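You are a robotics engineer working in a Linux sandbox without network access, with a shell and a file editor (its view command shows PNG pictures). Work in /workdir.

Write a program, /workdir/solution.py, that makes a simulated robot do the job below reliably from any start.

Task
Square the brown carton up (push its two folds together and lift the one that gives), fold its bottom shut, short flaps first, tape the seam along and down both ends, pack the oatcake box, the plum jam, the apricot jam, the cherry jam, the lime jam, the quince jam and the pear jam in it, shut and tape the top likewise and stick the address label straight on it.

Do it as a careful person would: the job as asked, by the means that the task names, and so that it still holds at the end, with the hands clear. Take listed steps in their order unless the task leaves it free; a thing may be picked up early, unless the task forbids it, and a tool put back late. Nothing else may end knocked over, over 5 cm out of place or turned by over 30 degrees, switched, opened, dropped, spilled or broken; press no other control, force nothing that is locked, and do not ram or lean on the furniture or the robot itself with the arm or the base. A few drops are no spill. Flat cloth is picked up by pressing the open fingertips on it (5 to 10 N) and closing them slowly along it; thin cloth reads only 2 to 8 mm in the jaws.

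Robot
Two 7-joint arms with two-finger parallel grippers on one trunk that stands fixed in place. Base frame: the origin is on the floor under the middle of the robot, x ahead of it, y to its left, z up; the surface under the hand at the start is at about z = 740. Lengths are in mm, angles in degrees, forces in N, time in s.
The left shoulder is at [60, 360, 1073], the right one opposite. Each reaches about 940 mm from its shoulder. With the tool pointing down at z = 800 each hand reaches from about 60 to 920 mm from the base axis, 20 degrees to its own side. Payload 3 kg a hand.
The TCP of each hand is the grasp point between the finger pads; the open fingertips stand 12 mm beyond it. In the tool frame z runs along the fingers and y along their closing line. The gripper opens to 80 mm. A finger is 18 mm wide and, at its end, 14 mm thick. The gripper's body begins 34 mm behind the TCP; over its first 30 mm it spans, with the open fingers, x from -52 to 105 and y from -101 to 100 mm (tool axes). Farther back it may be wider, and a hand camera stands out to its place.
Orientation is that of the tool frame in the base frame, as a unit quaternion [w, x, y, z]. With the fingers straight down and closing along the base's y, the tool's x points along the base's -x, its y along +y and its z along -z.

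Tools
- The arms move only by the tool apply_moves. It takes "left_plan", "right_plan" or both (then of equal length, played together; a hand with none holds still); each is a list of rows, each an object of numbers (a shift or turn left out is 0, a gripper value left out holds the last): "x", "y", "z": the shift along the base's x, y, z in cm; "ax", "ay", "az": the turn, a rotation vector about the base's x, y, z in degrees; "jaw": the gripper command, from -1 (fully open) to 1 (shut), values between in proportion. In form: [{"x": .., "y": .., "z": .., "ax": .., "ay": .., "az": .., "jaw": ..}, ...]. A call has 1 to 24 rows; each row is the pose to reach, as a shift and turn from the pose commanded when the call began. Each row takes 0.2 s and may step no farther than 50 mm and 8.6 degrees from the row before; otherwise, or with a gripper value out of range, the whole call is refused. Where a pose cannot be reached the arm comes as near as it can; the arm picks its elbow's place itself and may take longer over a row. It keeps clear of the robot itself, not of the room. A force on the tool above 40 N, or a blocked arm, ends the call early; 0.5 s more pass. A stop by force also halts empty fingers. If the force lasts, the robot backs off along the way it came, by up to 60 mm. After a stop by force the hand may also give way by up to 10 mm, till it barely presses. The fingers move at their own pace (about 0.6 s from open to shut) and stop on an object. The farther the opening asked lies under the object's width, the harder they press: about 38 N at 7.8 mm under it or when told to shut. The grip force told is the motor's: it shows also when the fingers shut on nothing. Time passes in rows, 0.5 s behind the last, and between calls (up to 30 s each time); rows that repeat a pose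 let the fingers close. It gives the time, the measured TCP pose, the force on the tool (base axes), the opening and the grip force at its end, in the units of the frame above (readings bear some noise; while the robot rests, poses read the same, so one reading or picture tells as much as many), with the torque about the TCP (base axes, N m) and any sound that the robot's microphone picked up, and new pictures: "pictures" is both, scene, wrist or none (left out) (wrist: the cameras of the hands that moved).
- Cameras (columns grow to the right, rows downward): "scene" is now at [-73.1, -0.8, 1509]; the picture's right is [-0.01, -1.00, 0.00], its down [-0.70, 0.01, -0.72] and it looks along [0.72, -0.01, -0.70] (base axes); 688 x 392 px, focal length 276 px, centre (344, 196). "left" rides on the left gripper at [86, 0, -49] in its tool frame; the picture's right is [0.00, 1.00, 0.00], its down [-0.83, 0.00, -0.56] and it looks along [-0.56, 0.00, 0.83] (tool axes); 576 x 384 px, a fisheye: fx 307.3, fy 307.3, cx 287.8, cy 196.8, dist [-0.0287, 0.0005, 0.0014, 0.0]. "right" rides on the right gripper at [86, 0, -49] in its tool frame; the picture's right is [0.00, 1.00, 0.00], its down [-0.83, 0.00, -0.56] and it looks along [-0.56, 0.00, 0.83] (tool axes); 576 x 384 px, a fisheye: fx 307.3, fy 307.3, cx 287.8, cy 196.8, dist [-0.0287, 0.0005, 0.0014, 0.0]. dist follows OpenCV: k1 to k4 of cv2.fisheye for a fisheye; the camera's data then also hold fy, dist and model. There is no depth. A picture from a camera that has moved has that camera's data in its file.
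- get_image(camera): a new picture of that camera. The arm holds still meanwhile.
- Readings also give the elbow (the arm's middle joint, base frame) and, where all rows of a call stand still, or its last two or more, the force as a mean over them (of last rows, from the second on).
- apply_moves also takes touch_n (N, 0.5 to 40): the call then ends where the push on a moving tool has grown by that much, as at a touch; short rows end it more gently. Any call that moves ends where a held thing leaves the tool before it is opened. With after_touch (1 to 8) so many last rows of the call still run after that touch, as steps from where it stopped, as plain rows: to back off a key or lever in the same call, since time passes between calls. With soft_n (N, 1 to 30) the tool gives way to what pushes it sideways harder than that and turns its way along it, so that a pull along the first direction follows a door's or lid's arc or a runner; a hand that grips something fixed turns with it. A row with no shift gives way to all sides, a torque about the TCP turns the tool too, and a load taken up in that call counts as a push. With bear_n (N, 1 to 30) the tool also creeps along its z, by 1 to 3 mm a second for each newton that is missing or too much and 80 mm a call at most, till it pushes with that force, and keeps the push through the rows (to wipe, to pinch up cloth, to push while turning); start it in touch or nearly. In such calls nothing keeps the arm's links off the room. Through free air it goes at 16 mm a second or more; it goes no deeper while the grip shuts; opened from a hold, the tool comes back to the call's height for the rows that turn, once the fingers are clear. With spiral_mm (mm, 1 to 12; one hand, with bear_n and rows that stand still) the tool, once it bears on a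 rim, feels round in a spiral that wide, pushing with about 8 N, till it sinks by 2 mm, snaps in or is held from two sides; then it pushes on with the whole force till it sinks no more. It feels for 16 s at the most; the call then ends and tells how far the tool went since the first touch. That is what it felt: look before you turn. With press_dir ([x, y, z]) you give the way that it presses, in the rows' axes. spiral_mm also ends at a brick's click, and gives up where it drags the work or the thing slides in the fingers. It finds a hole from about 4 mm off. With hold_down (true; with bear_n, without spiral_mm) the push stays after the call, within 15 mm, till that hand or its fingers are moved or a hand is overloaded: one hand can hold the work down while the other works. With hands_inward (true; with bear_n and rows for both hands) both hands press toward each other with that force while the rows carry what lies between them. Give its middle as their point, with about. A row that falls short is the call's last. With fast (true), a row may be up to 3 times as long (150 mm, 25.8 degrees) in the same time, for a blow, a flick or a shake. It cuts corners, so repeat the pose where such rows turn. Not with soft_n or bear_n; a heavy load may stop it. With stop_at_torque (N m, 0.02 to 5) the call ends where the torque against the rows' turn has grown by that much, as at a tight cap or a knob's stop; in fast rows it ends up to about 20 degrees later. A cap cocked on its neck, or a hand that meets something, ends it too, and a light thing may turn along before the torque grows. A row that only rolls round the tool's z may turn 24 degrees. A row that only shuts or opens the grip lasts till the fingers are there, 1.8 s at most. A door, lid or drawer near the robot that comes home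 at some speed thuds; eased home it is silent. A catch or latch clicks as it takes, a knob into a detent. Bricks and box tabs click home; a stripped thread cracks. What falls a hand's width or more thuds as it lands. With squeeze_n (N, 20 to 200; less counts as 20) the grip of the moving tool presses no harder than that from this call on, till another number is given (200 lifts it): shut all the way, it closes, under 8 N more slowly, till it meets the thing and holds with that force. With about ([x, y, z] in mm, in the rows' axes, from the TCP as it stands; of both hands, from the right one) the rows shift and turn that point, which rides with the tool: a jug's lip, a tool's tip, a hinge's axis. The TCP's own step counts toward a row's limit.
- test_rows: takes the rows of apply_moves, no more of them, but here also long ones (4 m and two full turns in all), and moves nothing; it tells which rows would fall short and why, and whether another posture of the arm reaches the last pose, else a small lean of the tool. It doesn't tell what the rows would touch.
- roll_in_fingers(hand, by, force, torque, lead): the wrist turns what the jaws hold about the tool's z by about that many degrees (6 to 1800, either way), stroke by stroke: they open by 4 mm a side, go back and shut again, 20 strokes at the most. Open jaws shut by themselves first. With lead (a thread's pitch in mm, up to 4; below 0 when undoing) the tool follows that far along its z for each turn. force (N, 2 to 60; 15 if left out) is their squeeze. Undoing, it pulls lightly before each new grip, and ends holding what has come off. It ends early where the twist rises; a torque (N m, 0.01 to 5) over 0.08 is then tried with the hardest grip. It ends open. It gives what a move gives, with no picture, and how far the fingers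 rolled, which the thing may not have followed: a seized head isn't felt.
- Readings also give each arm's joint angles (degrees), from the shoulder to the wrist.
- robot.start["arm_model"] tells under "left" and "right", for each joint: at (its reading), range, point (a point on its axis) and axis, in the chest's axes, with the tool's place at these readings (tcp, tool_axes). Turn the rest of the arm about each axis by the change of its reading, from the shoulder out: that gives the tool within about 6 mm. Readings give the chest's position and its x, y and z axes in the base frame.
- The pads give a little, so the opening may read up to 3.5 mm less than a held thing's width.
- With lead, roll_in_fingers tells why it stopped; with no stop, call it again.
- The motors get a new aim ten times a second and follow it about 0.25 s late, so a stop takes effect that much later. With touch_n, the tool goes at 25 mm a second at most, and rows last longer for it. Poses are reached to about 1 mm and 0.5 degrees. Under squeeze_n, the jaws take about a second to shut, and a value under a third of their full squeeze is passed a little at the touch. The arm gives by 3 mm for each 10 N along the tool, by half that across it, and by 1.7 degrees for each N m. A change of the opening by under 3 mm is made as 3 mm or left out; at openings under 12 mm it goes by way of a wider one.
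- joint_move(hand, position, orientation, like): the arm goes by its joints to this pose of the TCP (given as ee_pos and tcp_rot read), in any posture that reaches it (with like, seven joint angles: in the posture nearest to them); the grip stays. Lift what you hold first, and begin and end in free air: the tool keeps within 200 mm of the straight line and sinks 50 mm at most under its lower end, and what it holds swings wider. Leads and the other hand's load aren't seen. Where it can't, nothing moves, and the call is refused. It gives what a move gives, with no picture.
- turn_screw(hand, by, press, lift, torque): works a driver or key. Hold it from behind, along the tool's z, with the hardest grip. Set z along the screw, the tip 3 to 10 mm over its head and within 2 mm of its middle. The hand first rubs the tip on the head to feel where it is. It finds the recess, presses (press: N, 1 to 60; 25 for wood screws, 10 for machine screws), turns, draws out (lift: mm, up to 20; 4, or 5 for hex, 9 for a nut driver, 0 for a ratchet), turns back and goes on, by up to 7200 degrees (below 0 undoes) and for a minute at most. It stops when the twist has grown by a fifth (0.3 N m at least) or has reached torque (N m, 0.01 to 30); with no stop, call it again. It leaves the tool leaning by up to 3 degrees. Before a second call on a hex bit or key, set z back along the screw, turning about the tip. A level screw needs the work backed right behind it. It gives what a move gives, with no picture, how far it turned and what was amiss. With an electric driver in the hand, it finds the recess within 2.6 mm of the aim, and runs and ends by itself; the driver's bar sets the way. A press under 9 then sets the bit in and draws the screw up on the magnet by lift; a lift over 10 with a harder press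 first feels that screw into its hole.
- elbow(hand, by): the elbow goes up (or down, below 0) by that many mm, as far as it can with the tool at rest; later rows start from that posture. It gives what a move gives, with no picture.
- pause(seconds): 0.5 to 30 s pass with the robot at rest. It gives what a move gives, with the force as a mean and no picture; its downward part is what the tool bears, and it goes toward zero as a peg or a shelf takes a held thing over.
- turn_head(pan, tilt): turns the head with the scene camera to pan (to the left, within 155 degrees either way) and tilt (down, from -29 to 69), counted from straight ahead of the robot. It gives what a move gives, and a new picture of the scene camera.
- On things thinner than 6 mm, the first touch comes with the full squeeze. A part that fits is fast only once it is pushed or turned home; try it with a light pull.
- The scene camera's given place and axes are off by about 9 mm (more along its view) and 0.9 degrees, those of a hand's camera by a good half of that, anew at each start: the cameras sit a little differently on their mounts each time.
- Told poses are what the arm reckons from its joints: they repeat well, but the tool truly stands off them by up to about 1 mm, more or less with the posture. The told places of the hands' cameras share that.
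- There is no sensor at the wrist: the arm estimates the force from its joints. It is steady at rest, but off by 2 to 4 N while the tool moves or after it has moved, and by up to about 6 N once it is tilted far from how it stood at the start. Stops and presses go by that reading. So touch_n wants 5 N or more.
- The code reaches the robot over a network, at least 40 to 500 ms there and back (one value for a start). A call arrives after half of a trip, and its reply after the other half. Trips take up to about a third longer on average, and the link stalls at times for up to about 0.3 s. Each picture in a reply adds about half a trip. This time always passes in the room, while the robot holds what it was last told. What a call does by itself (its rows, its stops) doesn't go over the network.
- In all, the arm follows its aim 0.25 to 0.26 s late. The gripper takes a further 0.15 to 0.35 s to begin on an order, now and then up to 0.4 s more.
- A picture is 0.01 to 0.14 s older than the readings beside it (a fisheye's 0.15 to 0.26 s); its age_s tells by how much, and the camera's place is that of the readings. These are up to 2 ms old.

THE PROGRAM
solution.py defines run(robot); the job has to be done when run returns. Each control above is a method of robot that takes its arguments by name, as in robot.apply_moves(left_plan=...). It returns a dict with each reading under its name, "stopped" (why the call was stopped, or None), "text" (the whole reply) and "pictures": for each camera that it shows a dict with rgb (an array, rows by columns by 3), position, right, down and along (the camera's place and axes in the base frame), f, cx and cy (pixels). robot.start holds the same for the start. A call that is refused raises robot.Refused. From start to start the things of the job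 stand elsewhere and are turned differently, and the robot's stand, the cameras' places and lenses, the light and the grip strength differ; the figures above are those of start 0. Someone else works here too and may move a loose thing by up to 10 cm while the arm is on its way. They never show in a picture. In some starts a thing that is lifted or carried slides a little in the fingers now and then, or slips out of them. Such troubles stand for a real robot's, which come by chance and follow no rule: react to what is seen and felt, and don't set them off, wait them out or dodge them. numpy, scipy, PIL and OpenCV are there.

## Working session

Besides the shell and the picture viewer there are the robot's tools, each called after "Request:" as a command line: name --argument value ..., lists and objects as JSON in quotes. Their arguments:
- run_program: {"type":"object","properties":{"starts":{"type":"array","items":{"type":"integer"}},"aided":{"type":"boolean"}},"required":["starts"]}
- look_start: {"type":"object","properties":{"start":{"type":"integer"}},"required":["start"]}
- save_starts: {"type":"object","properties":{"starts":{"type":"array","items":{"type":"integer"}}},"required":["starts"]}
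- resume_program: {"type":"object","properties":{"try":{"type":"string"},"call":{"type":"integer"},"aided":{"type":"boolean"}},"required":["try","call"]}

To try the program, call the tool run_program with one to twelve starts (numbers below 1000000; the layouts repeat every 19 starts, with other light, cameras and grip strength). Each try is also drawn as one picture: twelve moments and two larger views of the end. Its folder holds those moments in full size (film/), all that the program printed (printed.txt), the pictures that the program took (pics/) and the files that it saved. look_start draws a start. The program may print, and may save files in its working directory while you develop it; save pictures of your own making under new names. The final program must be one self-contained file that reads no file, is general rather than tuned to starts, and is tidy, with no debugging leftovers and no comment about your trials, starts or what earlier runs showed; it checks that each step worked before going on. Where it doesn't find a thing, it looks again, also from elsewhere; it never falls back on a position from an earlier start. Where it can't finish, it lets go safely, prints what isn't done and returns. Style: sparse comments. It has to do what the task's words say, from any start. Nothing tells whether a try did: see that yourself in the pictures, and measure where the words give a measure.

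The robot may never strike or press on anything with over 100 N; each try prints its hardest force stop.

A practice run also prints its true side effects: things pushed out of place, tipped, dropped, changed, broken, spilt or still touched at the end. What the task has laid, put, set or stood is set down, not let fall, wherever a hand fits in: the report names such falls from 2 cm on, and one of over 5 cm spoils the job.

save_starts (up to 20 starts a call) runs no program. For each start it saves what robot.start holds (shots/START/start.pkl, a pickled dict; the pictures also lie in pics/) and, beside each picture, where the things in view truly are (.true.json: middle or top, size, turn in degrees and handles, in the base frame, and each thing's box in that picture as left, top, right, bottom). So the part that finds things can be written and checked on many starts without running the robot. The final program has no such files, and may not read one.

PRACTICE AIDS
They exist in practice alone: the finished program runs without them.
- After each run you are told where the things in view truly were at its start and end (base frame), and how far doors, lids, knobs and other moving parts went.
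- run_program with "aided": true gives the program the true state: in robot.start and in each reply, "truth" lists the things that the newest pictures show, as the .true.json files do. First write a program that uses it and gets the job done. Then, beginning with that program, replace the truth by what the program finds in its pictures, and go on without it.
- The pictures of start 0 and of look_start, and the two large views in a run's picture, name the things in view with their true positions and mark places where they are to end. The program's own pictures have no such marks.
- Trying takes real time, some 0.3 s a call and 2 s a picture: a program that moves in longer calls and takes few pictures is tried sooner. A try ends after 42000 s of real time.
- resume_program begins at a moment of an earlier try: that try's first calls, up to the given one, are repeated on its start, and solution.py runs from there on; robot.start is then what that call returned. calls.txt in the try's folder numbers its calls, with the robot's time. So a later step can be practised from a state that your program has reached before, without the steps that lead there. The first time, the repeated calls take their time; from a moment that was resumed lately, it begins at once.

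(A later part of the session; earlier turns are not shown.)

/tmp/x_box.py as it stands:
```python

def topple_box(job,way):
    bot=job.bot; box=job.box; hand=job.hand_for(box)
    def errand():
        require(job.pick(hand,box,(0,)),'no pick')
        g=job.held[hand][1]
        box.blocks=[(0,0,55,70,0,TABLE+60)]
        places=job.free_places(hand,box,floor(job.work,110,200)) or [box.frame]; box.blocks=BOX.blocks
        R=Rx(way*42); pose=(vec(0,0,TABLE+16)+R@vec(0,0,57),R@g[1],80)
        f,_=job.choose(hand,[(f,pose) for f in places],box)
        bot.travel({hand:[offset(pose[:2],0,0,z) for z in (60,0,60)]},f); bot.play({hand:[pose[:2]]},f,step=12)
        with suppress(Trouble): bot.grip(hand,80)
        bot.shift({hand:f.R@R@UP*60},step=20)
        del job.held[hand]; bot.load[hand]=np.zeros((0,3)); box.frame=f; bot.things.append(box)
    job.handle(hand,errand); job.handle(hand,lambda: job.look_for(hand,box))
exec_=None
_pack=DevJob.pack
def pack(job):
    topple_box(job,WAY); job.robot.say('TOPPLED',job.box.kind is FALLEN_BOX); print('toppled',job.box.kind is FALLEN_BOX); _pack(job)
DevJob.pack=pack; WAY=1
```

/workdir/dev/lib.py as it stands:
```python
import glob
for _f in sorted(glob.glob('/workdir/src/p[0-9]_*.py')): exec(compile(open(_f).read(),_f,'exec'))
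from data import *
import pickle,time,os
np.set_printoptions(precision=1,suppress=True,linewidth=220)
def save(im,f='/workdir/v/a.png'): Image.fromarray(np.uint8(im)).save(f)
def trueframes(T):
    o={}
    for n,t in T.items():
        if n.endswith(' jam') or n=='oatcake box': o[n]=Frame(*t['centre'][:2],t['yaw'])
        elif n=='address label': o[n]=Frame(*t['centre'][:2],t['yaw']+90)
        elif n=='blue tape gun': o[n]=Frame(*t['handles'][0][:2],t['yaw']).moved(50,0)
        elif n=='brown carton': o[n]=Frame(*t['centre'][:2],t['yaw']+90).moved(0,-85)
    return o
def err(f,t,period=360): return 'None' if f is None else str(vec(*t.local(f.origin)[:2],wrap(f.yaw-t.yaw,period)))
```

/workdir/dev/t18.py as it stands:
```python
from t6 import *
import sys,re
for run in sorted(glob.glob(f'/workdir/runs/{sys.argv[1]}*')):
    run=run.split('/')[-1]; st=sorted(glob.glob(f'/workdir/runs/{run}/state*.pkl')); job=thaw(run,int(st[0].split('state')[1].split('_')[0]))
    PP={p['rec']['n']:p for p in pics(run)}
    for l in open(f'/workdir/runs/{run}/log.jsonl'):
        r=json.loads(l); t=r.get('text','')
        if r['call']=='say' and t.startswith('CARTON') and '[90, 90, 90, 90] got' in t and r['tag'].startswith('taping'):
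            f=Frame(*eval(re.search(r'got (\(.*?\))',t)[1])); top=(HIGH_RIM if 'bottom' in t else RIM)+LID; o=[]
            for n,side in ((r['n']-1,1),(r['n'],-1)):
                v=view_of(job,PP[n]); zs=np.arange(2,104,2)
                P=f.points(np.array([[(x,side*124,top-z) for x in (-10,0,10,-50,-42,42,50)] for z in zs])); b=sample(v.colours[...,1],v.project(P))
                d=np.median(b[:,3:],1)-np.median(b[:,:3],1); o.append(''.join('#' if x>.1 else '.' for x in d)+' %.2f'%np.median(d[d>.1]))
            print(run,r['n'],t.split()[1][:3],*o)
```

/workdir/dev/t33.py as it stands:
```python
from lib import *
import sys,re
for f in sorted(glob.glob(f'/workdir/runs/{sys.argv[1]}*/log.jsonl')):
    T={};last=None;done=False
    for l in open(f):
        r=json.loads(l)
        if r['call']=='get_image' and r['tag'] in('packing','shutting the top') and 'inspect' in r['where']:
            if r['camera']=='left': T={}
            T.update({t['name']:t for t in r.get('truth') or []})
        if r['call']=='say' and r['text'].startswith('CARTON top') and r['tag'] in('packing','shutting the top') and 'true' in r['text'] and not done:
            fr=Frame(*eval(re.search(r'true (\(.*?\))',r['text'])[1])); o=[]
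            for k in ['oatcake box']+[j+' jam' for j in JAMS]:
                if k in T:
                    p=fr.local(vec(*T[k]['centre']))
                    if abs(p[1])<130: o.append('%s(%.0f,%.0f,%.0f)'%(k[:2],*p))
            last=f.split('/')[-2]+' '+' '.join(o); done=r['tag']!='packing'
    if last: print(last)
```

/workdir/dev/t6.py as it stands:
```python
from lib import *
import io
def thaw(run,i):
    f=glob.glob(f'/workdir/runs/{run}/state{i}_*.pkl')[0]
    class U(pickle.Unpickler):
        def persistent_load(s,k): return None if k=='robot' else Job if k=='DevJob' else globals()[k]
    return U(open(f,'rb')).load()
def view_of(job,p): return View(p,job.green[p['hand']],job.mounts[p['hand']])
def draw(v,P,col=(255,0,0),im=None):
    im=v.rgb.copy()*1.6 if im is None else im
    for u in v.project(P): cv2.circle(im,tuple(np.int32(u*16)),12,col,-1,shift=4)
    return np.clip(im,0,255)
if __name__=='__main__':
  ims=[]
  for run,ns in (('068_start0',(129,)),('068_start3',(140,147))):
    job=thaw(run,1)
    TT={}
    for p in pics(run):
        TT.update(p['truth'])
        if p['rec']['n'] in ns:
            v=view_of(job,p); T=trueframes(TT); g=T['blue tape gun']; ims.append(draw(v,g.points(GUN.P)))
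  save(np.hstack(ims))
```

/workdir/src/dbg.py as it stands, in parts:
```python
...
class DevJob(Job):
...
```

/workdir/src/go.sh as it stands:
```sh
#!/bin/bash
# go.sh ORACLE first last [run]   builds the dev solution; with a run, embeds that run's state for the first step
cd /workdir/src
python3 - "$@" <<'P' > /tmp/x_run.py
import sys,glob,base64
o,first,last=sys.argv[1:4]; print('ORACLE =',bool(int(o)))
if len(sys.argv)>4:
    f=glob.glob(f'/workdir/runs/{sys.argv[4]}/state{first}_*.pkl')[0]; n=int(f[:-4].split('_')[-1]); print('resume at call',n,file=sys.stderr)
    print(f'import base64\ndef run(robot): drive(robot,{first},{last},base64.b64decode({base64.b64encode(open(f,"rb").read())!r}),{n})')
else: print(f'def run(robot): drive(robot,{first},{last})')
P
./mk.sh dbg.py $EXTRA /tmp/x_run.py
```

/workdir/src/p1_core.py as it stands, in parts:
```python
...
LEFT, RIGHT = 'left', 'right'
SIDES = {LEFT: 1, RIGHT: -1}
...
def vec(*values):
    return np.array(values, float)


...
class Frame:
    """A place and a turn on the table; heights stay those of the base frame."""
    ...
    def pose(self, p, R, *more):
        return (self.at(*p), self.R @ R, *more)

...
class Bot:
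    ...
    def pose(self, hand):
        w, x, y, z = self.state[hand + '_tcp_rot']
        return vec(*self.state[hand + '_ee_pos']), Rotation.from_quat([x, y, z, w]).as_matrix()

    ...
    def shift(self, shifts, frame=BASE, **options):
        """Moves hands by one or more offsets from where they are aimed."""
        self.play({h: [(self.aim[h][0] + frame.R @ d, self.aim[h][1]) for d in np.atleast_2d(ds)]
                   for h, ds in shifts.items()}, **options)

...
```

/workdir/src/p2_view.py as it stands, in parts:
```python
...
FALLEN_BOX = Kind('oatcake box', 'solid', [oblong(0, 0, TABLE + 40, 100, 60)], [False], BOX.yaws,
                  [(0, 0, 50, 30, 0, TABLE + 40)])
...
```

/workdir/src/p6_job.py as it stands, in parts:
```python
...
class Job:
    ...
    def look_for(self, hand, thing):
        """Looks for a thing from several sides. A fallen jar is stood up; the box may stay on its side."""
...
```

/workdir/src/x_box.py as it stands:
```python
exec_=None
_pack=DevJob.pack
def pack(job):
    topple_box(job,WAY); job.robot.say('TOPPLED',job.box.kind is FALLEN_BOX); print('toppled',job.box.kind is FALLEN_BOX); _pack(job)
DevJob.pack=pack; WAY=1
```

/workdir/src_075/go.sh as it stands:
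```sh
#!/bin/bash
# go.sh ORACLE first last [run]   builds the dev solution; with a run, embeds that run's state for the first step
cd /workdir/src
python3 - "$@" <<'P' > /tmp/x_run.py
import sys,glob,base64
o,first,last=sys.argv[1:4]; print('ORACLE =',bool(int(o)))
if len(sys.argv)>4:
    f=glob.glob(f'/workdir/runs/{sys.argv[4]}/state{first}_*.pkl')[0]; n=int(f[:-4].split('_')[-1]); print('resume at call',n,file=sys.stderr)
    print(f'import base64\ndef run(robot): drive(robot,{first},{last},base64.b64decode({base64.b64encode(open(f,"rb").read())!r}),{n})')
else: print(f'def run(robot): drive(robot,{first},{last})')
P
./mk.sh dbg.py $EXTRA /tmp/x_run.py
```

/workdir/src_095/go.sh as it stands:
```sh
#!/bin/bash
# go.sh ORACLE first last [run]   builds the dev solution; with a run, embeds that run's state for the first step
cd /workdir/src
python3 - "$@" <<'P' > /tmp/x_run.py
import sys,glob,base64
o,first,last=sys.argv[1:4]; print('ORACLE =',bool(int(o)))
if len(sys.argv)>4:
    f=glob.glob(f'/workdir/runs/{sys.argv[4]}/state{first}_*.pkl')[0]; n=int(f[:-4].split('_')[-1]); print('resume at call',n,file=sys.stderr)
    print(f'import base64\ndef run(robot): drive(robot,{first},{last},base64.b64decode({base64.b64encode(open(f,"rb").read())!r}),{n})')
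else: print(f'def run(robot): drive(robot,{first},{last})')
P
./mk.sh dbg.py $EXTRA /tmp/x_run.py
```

```bash
cd /workdir/src; cat > /tmp/x_box2.py <<'E'
_pack=DevJob.pack
def pack(job):
    bot=job.bot; job.robot.n=291; bot.aim={h:bot.pose(h) for h in SIDES}; bot.opening={h:80 for h in SIDES}
    with suppress(Trouble): bot.shift({LEFT:vec(0,0,80)},step=8)
    job.box.frame=Frame(770,520,0); job.look_for(LEFT,job.box); print('lying',job.box.kind is FALLEN_BOX); _pack(job)
DevJob.pack=pack
E
EXTRA=/tmp/x_box2.py ./go.sh 0 8 99 104_start53; cd ../dev;  python3 lg.py 104_start53 286 293 | cut -c1-200
```

```text
286 apply take:1395>shift:267>play:237 l[784 423 885]F[0 -2 0]w39 r[626 -305 1034]F[0 1 0]w80 
287 apply travel:790>glide:803>play:237 l[784 423 898]F[0 0 -1]w39 r[626 -305 1034]F[0 0 0]w80 
288 apply errand:2029>travel:792>play:237 l[772 512 858]F[1 2 -2]w39 r[626 -305 1034]F[0 -1 0]w80 
289 apply handle:1462>errand:2029>play:237 l[772 513 798]F[1 2 -1]w39 r[626 -305 1034]F[0 -1 0]w80 
290 apply errand:2030>grip:271>play:237 l[772 513 798]F[1 2 0]w80 r[626 -305 1034]F[0 -1 0]w80 
291 apply errand:2031>shift:267>play:237 l[772 495 817]F[2 3 -1]w80 r[626 -305 1034]F[0 1 0]w80 row 3 (left hand): passed its limit at 40 N 
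291 FAIL pack:2037>topple_box:2033>handle:1462>errand:2031>shift:267>play:237>send:251>check_stop:263 Stopped('stopped in row 3 (left hand): the force on the tool passed its limit at 40 N (the reading
292 get_i   
293 get_i   resume at call 279
```

Request:
resume_program --try "104_start53" --call 293 --aided true

```text
start 53: the program ran to its end; ended at 1270 s after 260 calls; force stops 1, the hardest at 40 N; side effects: none; picture: runs/105_start53/film.png
truly, at the start (base frame, mm): oatcake box middle [783.0, 423.0, 770.0], turned 158.0 degrees; brown carton inside top [652.0, 97.0, 828.0], turned -78.0 degrees; plum jam middle [661.0, 293.0, 772.0], turned 42.0 degrees; apricot jam middle [663.0, 401.0, 772.0], turned 167.0 degrees; cherry jam middle [781.0, 303.0, 772.0], turned -119.0 degrees; lime jam middle [650.0, -226.0, 772.0], turned 106.0 degrees; quince jam middle [674.0, -336.0, 772.0], turned 67.0 degrees; pear jam middle [736.0, -227.0, 772.0], turned -77.0 degrees; address label middle [941.0, 284.0, 815.0], turned -77.0 degrees; brown carton back bottom flap middle [638.0, -79.0, 752.0], turned to 0.0 degrees (shut 90.0, open 0.0); brown carton back wall middle [730.0, -60.0, 752.0], turned to 178.0 degrees (shut 90.0, open 0.0); brown carton left bottom flap middle [600.0, 122.0, 749.0], turned to 0.0 degrees (shut 90.0, open 0.0); brown carton back top flap middle [822.0, -41.0, 752.0], turned to 0.0 degrees (shut 90.0, open 0.0); brown carton front bottom flap middle [603.0, 87.0, 742.0], turned to 0.0 degrees (shut 90.0, open 0.0); brown carton left wall middle [688.0, 140.0, 749.0], turned to 2.0 degrees (shut 90.0, open 0.0); blue tape gun middle [906.0, -331.0, 769.0], turned 9.0 degrees
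truly, at the end (base frame, mm): brown carton middle [759.0, -73.0, 792.0], turned -100.0 degrees; address label middle [717.0, -69.0, 845.0], turned 170.0 degrees; brown carton right top flap middle [660.0, -136.0, 839.0], turned to 89.9 degrees (shut 90.0, open 0.0); brown carton right wall middle [652.0, -178.0, 792.0], turned to 89.9 degrees (shut 90.0, open 0.0); brown carton back top flap middle [631.0, -51.0, 843.0], turned to 90.2 degrees (shut 90.0, open 0.0); brown carton front top flap middle [717.0, -66.0, 843.0], turned to 90.2 degrees (shut 90.0, open 0.0); brown carton back wall middle [588.0, -43.0, 792.0], turned to 90.1 degrees (shut 90.0, open 0.0); brown carton left top flap middle [687.0, 19.0, 839.0], turned to 89.9 degrees (shut 90.0, open 0.0); brown carton left wall middle [694.0, 62.0, 792.0], turned to 89.9 degrees (shut 90.0, open 0.0); blue tape gun middle [908.0, -328.0, 769.0], turned 8.0 degrees; label feeder middle [966.0, 290.0, 777.0], turned -77.0 degrees
truly, parts that move: brown carton back bottom flap turns from 90 (shut) to 0 (open) degrees: 0 at the start, 0 to 90.2 on the way, 90.1 at the end; brown carton back wall turns from 90 (shut) to 0 (open) degrees: 178 at the start, 90.1 to 178 on the way, 90.1 at the end; brown carton left bottom flap turns from 90 (shut) to 0 (open) degrees: 0 at the start, 0 to 89.9 on the way, 89.8 at the end; brown carton back top flap turns from 90 (shut) to 0 (open) degrees: 0 at the start, -38.5 to 90.3 on the way, 90.2 at the end; brown carton front bottom flap turns from 90 (shut) to 0 (open) degrees: 0 at the start, 0 to 90.2 on the way, 90.1 at the end; brown carton left wall turns from 90 (shut) to 0 (open) degrees: 2 at the start, 2 to 89.9 on the way, 89.9 at the end; brown carton left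 top flap turns from 90 (shut) to 0 (open) degrees: -0 at the start, -112.3 to 102.4 on the way, 89.9 at the end; brown carton right top flap turns from 90 (shut) to 0 (open) degrees: 0.4 at the start, -111.9 to 100.6 on the way, 89.9 at the end
lying True
done 551 579
```

View /workdir/runs/105_start53/film.png

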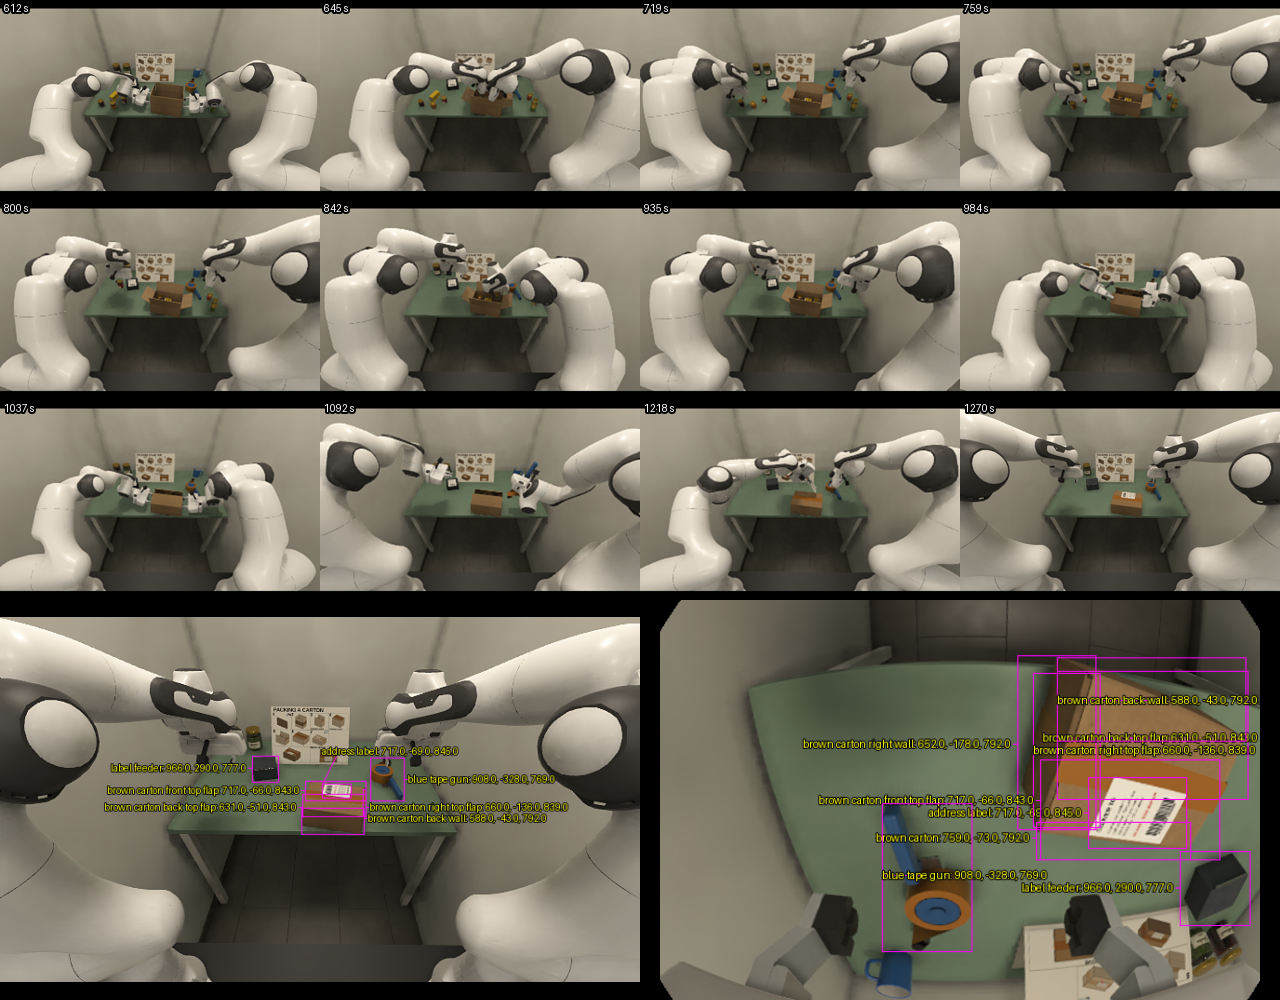

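```bash
cd /workdir/dev; python3 t18.py 095 101 102 105 2>&1 | cut -c1-200 | tail -30; python3 t33.py 105_start53 | tail -12
```

```text
095_start51 223 bot ##############################..................... 0.57 ##############################..................... 0.46
095_start52 205 bot ###############################.................... 0.59 #############################...................... 0.51
095_start52 450 top ################################################### 0.36 ################################################### 0.38
095_start54 193 bot #############################...................... 0.55 ##############################..................... 0.53
095_start54 451 top ################################################### 0.36 ################################################### 0.39
095_start55 203 bot ##############################..................... 0.56 ##############################..................... 0.48
095_start56 202 bot #############################...................... 0.58 ##############################..................... 0.59
095_start56 477 top ################################################### 0.41 ################################################### 0.44
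095_start57 205 bot ##############################..................... 0.54 #############################...................... 0.48
095_start57 462 top ################################################### 0.39 ################################################### 0.39
095_start61 236 bot #############################...................... 0.53 ##############################..................... 0.50
095_start61 487 top ################################################### 0.38 ################################################### 0.39
105_start53 oa(27,3,764) pl(55,76,779) ap(-52,74,779) ch(-1,67,779) li(53,-72,779) qu(-53,-75,779) pe(-1,-63,779)
```

```bash
cd /workdir/src; rm -f x_box.py; cat p5_carton.py; cat ../dev/t18.py; ./go.sh 0 0 99; cp -r /workdir/src /workdir/src_105
```

```text
# ---------------------------------------------------------------- seeing the carton

def lying(angles):
    """The panels of the carton on its side, its end walls at an angle to the table."""
    dy, dz = 170 * cos(angles[0]), 170 * sin(angles[0])
    ring = [(120 + dy / 2, 0), (dy / 2 - 120, 0), (-120 - dy / 2, dz + 6), (120 - dy / 2, dz + 6)]
    ring = [(y + 3 * np.sign(y), z + TABLE) for y, z in ring]
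    return np.array([[(-134, *a), (134, *a), (134, *b), (-134, *b)] for a, b in zip(ring, np.roll(ring, 1, 0))])


def upright(rim):
    """The panels of the standing carton, by the angles of its left, right, far and near flap."""
    def panels(angles):
        found = [[(-LONG, -SHORT, TABLE + 8), (LONG, -SHORT, TABLE + 8), (LONG, SHORT, TABLE + 8), (-LONG, SHORT, TABLE + 8)]]
        for out, half, width, z, angle in zip(np.array([(0, 1, 0), (0, -1, 0), (1, 0, 0), (-1, 0, 0)]),
                                              (SHORT, SHORT, LONG, LONG), (LONG, LONG, SHORT, SHORT),
                                              (rim, rim, rim + LONG_RIM, rim + LONG_RIM), angles):
            across, hinge = np.cross(UP, out), out * half + UP * z
            foot, wall = out * (half + 2) + UP * TABLE, across * (width + 2)
            tip, flap = hinge + FLAP * (UP * cos(angle) - out * sin(angle)), across * (width - 3)
            found += [[foot - wall, foot + wall, hinge + 2 * out + wall, hinge + 2 * out - wall],
                      [hinge - flap, hinge + flap, tip + flap, tip - flap]]
        return np.array(found)
    return panels


TOP_UP, BOTTOM_UP = upright(RIM), upright(HIGH_RIM)


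def bounds(panels):
    return [(0, 0, *abs(part[..., :2]).max((0, 1)), 0, part[..., 2].max()) for part in np.array_split(panels, 2)]


class Likeness:
    """Scores how well panels cover what is brown in a picture, and how well their borders lie on its edges."""

    def __init__(self, view, around, cell, spare, blur, edges):
        pixels = view.project(around)
        low = np.maximum(pixels.min(0) - spare, 0)
        high = np.maximum(low + 30, np.minimum(pixels.max(0) + spare, view.clear.shape[::-1]))
        grid = np.dstack(np.meshgrid(np.arange(low[0], high[0], cell), np.arange(low[1], high[1], cell)))
        self.shape, self.eye = grid.shape[:2], view.position
        self.rays = np.float32(view.rays(grid).reshape(-1, 3).T)
        clear = sample(view.clear, grid)
        brown, light = (sample(cv2.GaussianBlur(f, (0, 0), blur), grid) for f in (view.field('brown'), view.colours[..., 2]))
        self.cover = (2 * brown - 1) * clear * ramp(light, -2.2, -1.4)
        changes = [abs(np.diff(light, axis=axis)) / .25 + abs(np.diff(brown, axis=axis)) / .5 for axis in (0, 1)]
        self.borders = [(np.tanh(c) - .3) * np.delete(clear, 0, axis) for axis, c in enumerate(changes) if edges]

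    def labels(self, panels):
        """The number of the nearest panel in each direction, 0 for none."""
        corner = panels[:, 0]
        inverse = np.linalg.inv(np.stack([panels[:, 1] - corner, panels[:, 3] - corner, corner - self.eye], 2))
        labels, nearest = np.zeros(self.rays.shape[1], np.uint8), np.zeros(self.rays.shape[1], np.float32)
        for k, (a, b, nearness) in enumerate(np.float32(inverse) @ self.rays, 1):
            hit = (np.minimum(a, b) > 0) & (np.maximum(np.maximum(a, b), nearest) < nearness)
            labels[hit], nearest[hit] = k, nearness[hit]
        return labels.reshape(self.shape)

    def score(self, panels):
        labels = self.labels(panels)
        return self.cover[labels > 0].sum() + sum(b[np.diff(labels, axis=axis) > 0].sum() for axis, b in enumerate(self.borders))

    def match(self, panels):
        """From -1 to 1: how brown the panels are, less how brown the band round them is."""
        inside = np.uint8(self.labels(panels) > 0)
        band = cv2.dilate(inside, np.ones((17, 17))) - inside
        return (self.cover[inside > 0].sum() / (inside.sum() + 1) - self.cover[band > 0].sum() / (band.sum() + 1)) / 2


def fit_carton(views, frame, shape, angles, choices=()):
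    """The carton's frame and the angles of its shape, each out of some choices, and how well that matches."""
    def panels(x):
        return frame.moved(*x[:3]).points(shape(x[3:]))

    def best(options):
        return max(options, key=lambda x: sum(scorer.score(panels(x)) for scorer in scorers))

    def climb(x, steps):
        for _ in range(12):
            before = x
            for step in steps:
                x = best([x, x + step, x - step])
            if x is before:
                break
        return x

    x = vec(0, 0, 0, *angles)
    steps = np.diag(vec(1, 1, .4, *[1.5] * len(angles)))[:None if len(choices) else 3]
    for size in 12, 4, 1.5:
        scorers = [Likeness(view, panels(x).reshape(-1, 3), 3, 70, 1, True) for view in views]
        for i in range(3, len(steps)):
            x = best([x] + [np.r_[x[:i], a, x[i + 1:]] for a in choices])
        x = climb(x, size * steps)
    scorers = [Likeness(view, panels(x).reshape(-1, 3), 1.5, 18, 4, False) for view in views]
    for size in 1.2, .4:
        x = climb(x, size * steps[:3])
    return frame.moved(*x[:3]), list(x[3:]), min(scorer.match(panels(x)) for scorer in scorers)


def lies_flat_at(views, frame):
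    """Whether there is card under all four corners."""
    return all(sample(view.field('brown'), view.project(frame.points(np.array([[(x, y, TABLE + 6) for x in (-122, 122)]])))).min() > .5
               for view, y in zip(views, (192, -192)))


def tape_gaps(views, frame, top):
    """How many of some spots along the seam and down both ends are no more orange than the card beside them."""
    gaps = 0
    for view, side in zip(views, (1, -1)):
        spots = [(side * y, top) for y in (10, 40, 70, 100)] + [(side * (SHORT + 2), top - z) for z in (20, 32)]
        P = frame.points(np.array([[(x, y, z) for x in (-10, 0, 10, -50, -42, 42, 50)] for y, z in spots]))
        blueness = sample(view.colours[..., 1], view.project(P))
        gaps += int((np.median(blueness[:, 3:], 1) - np.median(blueness[:, :3], 1) < .1).sum())
    return gaps


from t6 import *
import sys,re
for run in sorted(glob.glob(f'/workdir/runs/{sys.argv[1]}*')):
    run=run.split('/')[-1]; st=sorted(glob.glob(f'/workdir/runs/{run}/state*.pkl')); job=thaw(run,int(st[0].split('state')[1].split('_')[0]))
    PP={p['rec']['n']:p for p in pics(run)}
    for l in open(f'/workdir/runs/{run}/log.jsonl'):
        r=json.loads(l); t=r.get('text','')
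        if r['call']=='say' and t.startswith('CARTON') and '[90, 90, 90, 90] got' in t and r['tag'].startswith('taping'):
            f=Frame(*eval(re.search(r'got (\(.*?\))',t)[1])); top=(HIGH_RIM if 'bottom' in t else RIM)+LID; o=[]
            for n,side in ((r['n']-1,1),(r['n'],-1)):
                v=view_of(job,PP[n]); zs=np.arange(2,104,2)
                P=f.points(np.array([[(x,side*124,top-z) for x in (-10,0,10,-50,-42,42,50)] for z in zs])); b=sample(v.colours[...,1],v.project(P))
                d=np.median(b[:,3:],1)-np.median(b[:,:3],1); o.append(''.join('#' if x>.1 else '.' for x in d)+' %.2f'%np.median(d[d>.1]))
            print(run,r['n'],t.split()[1][:3],*o)
```

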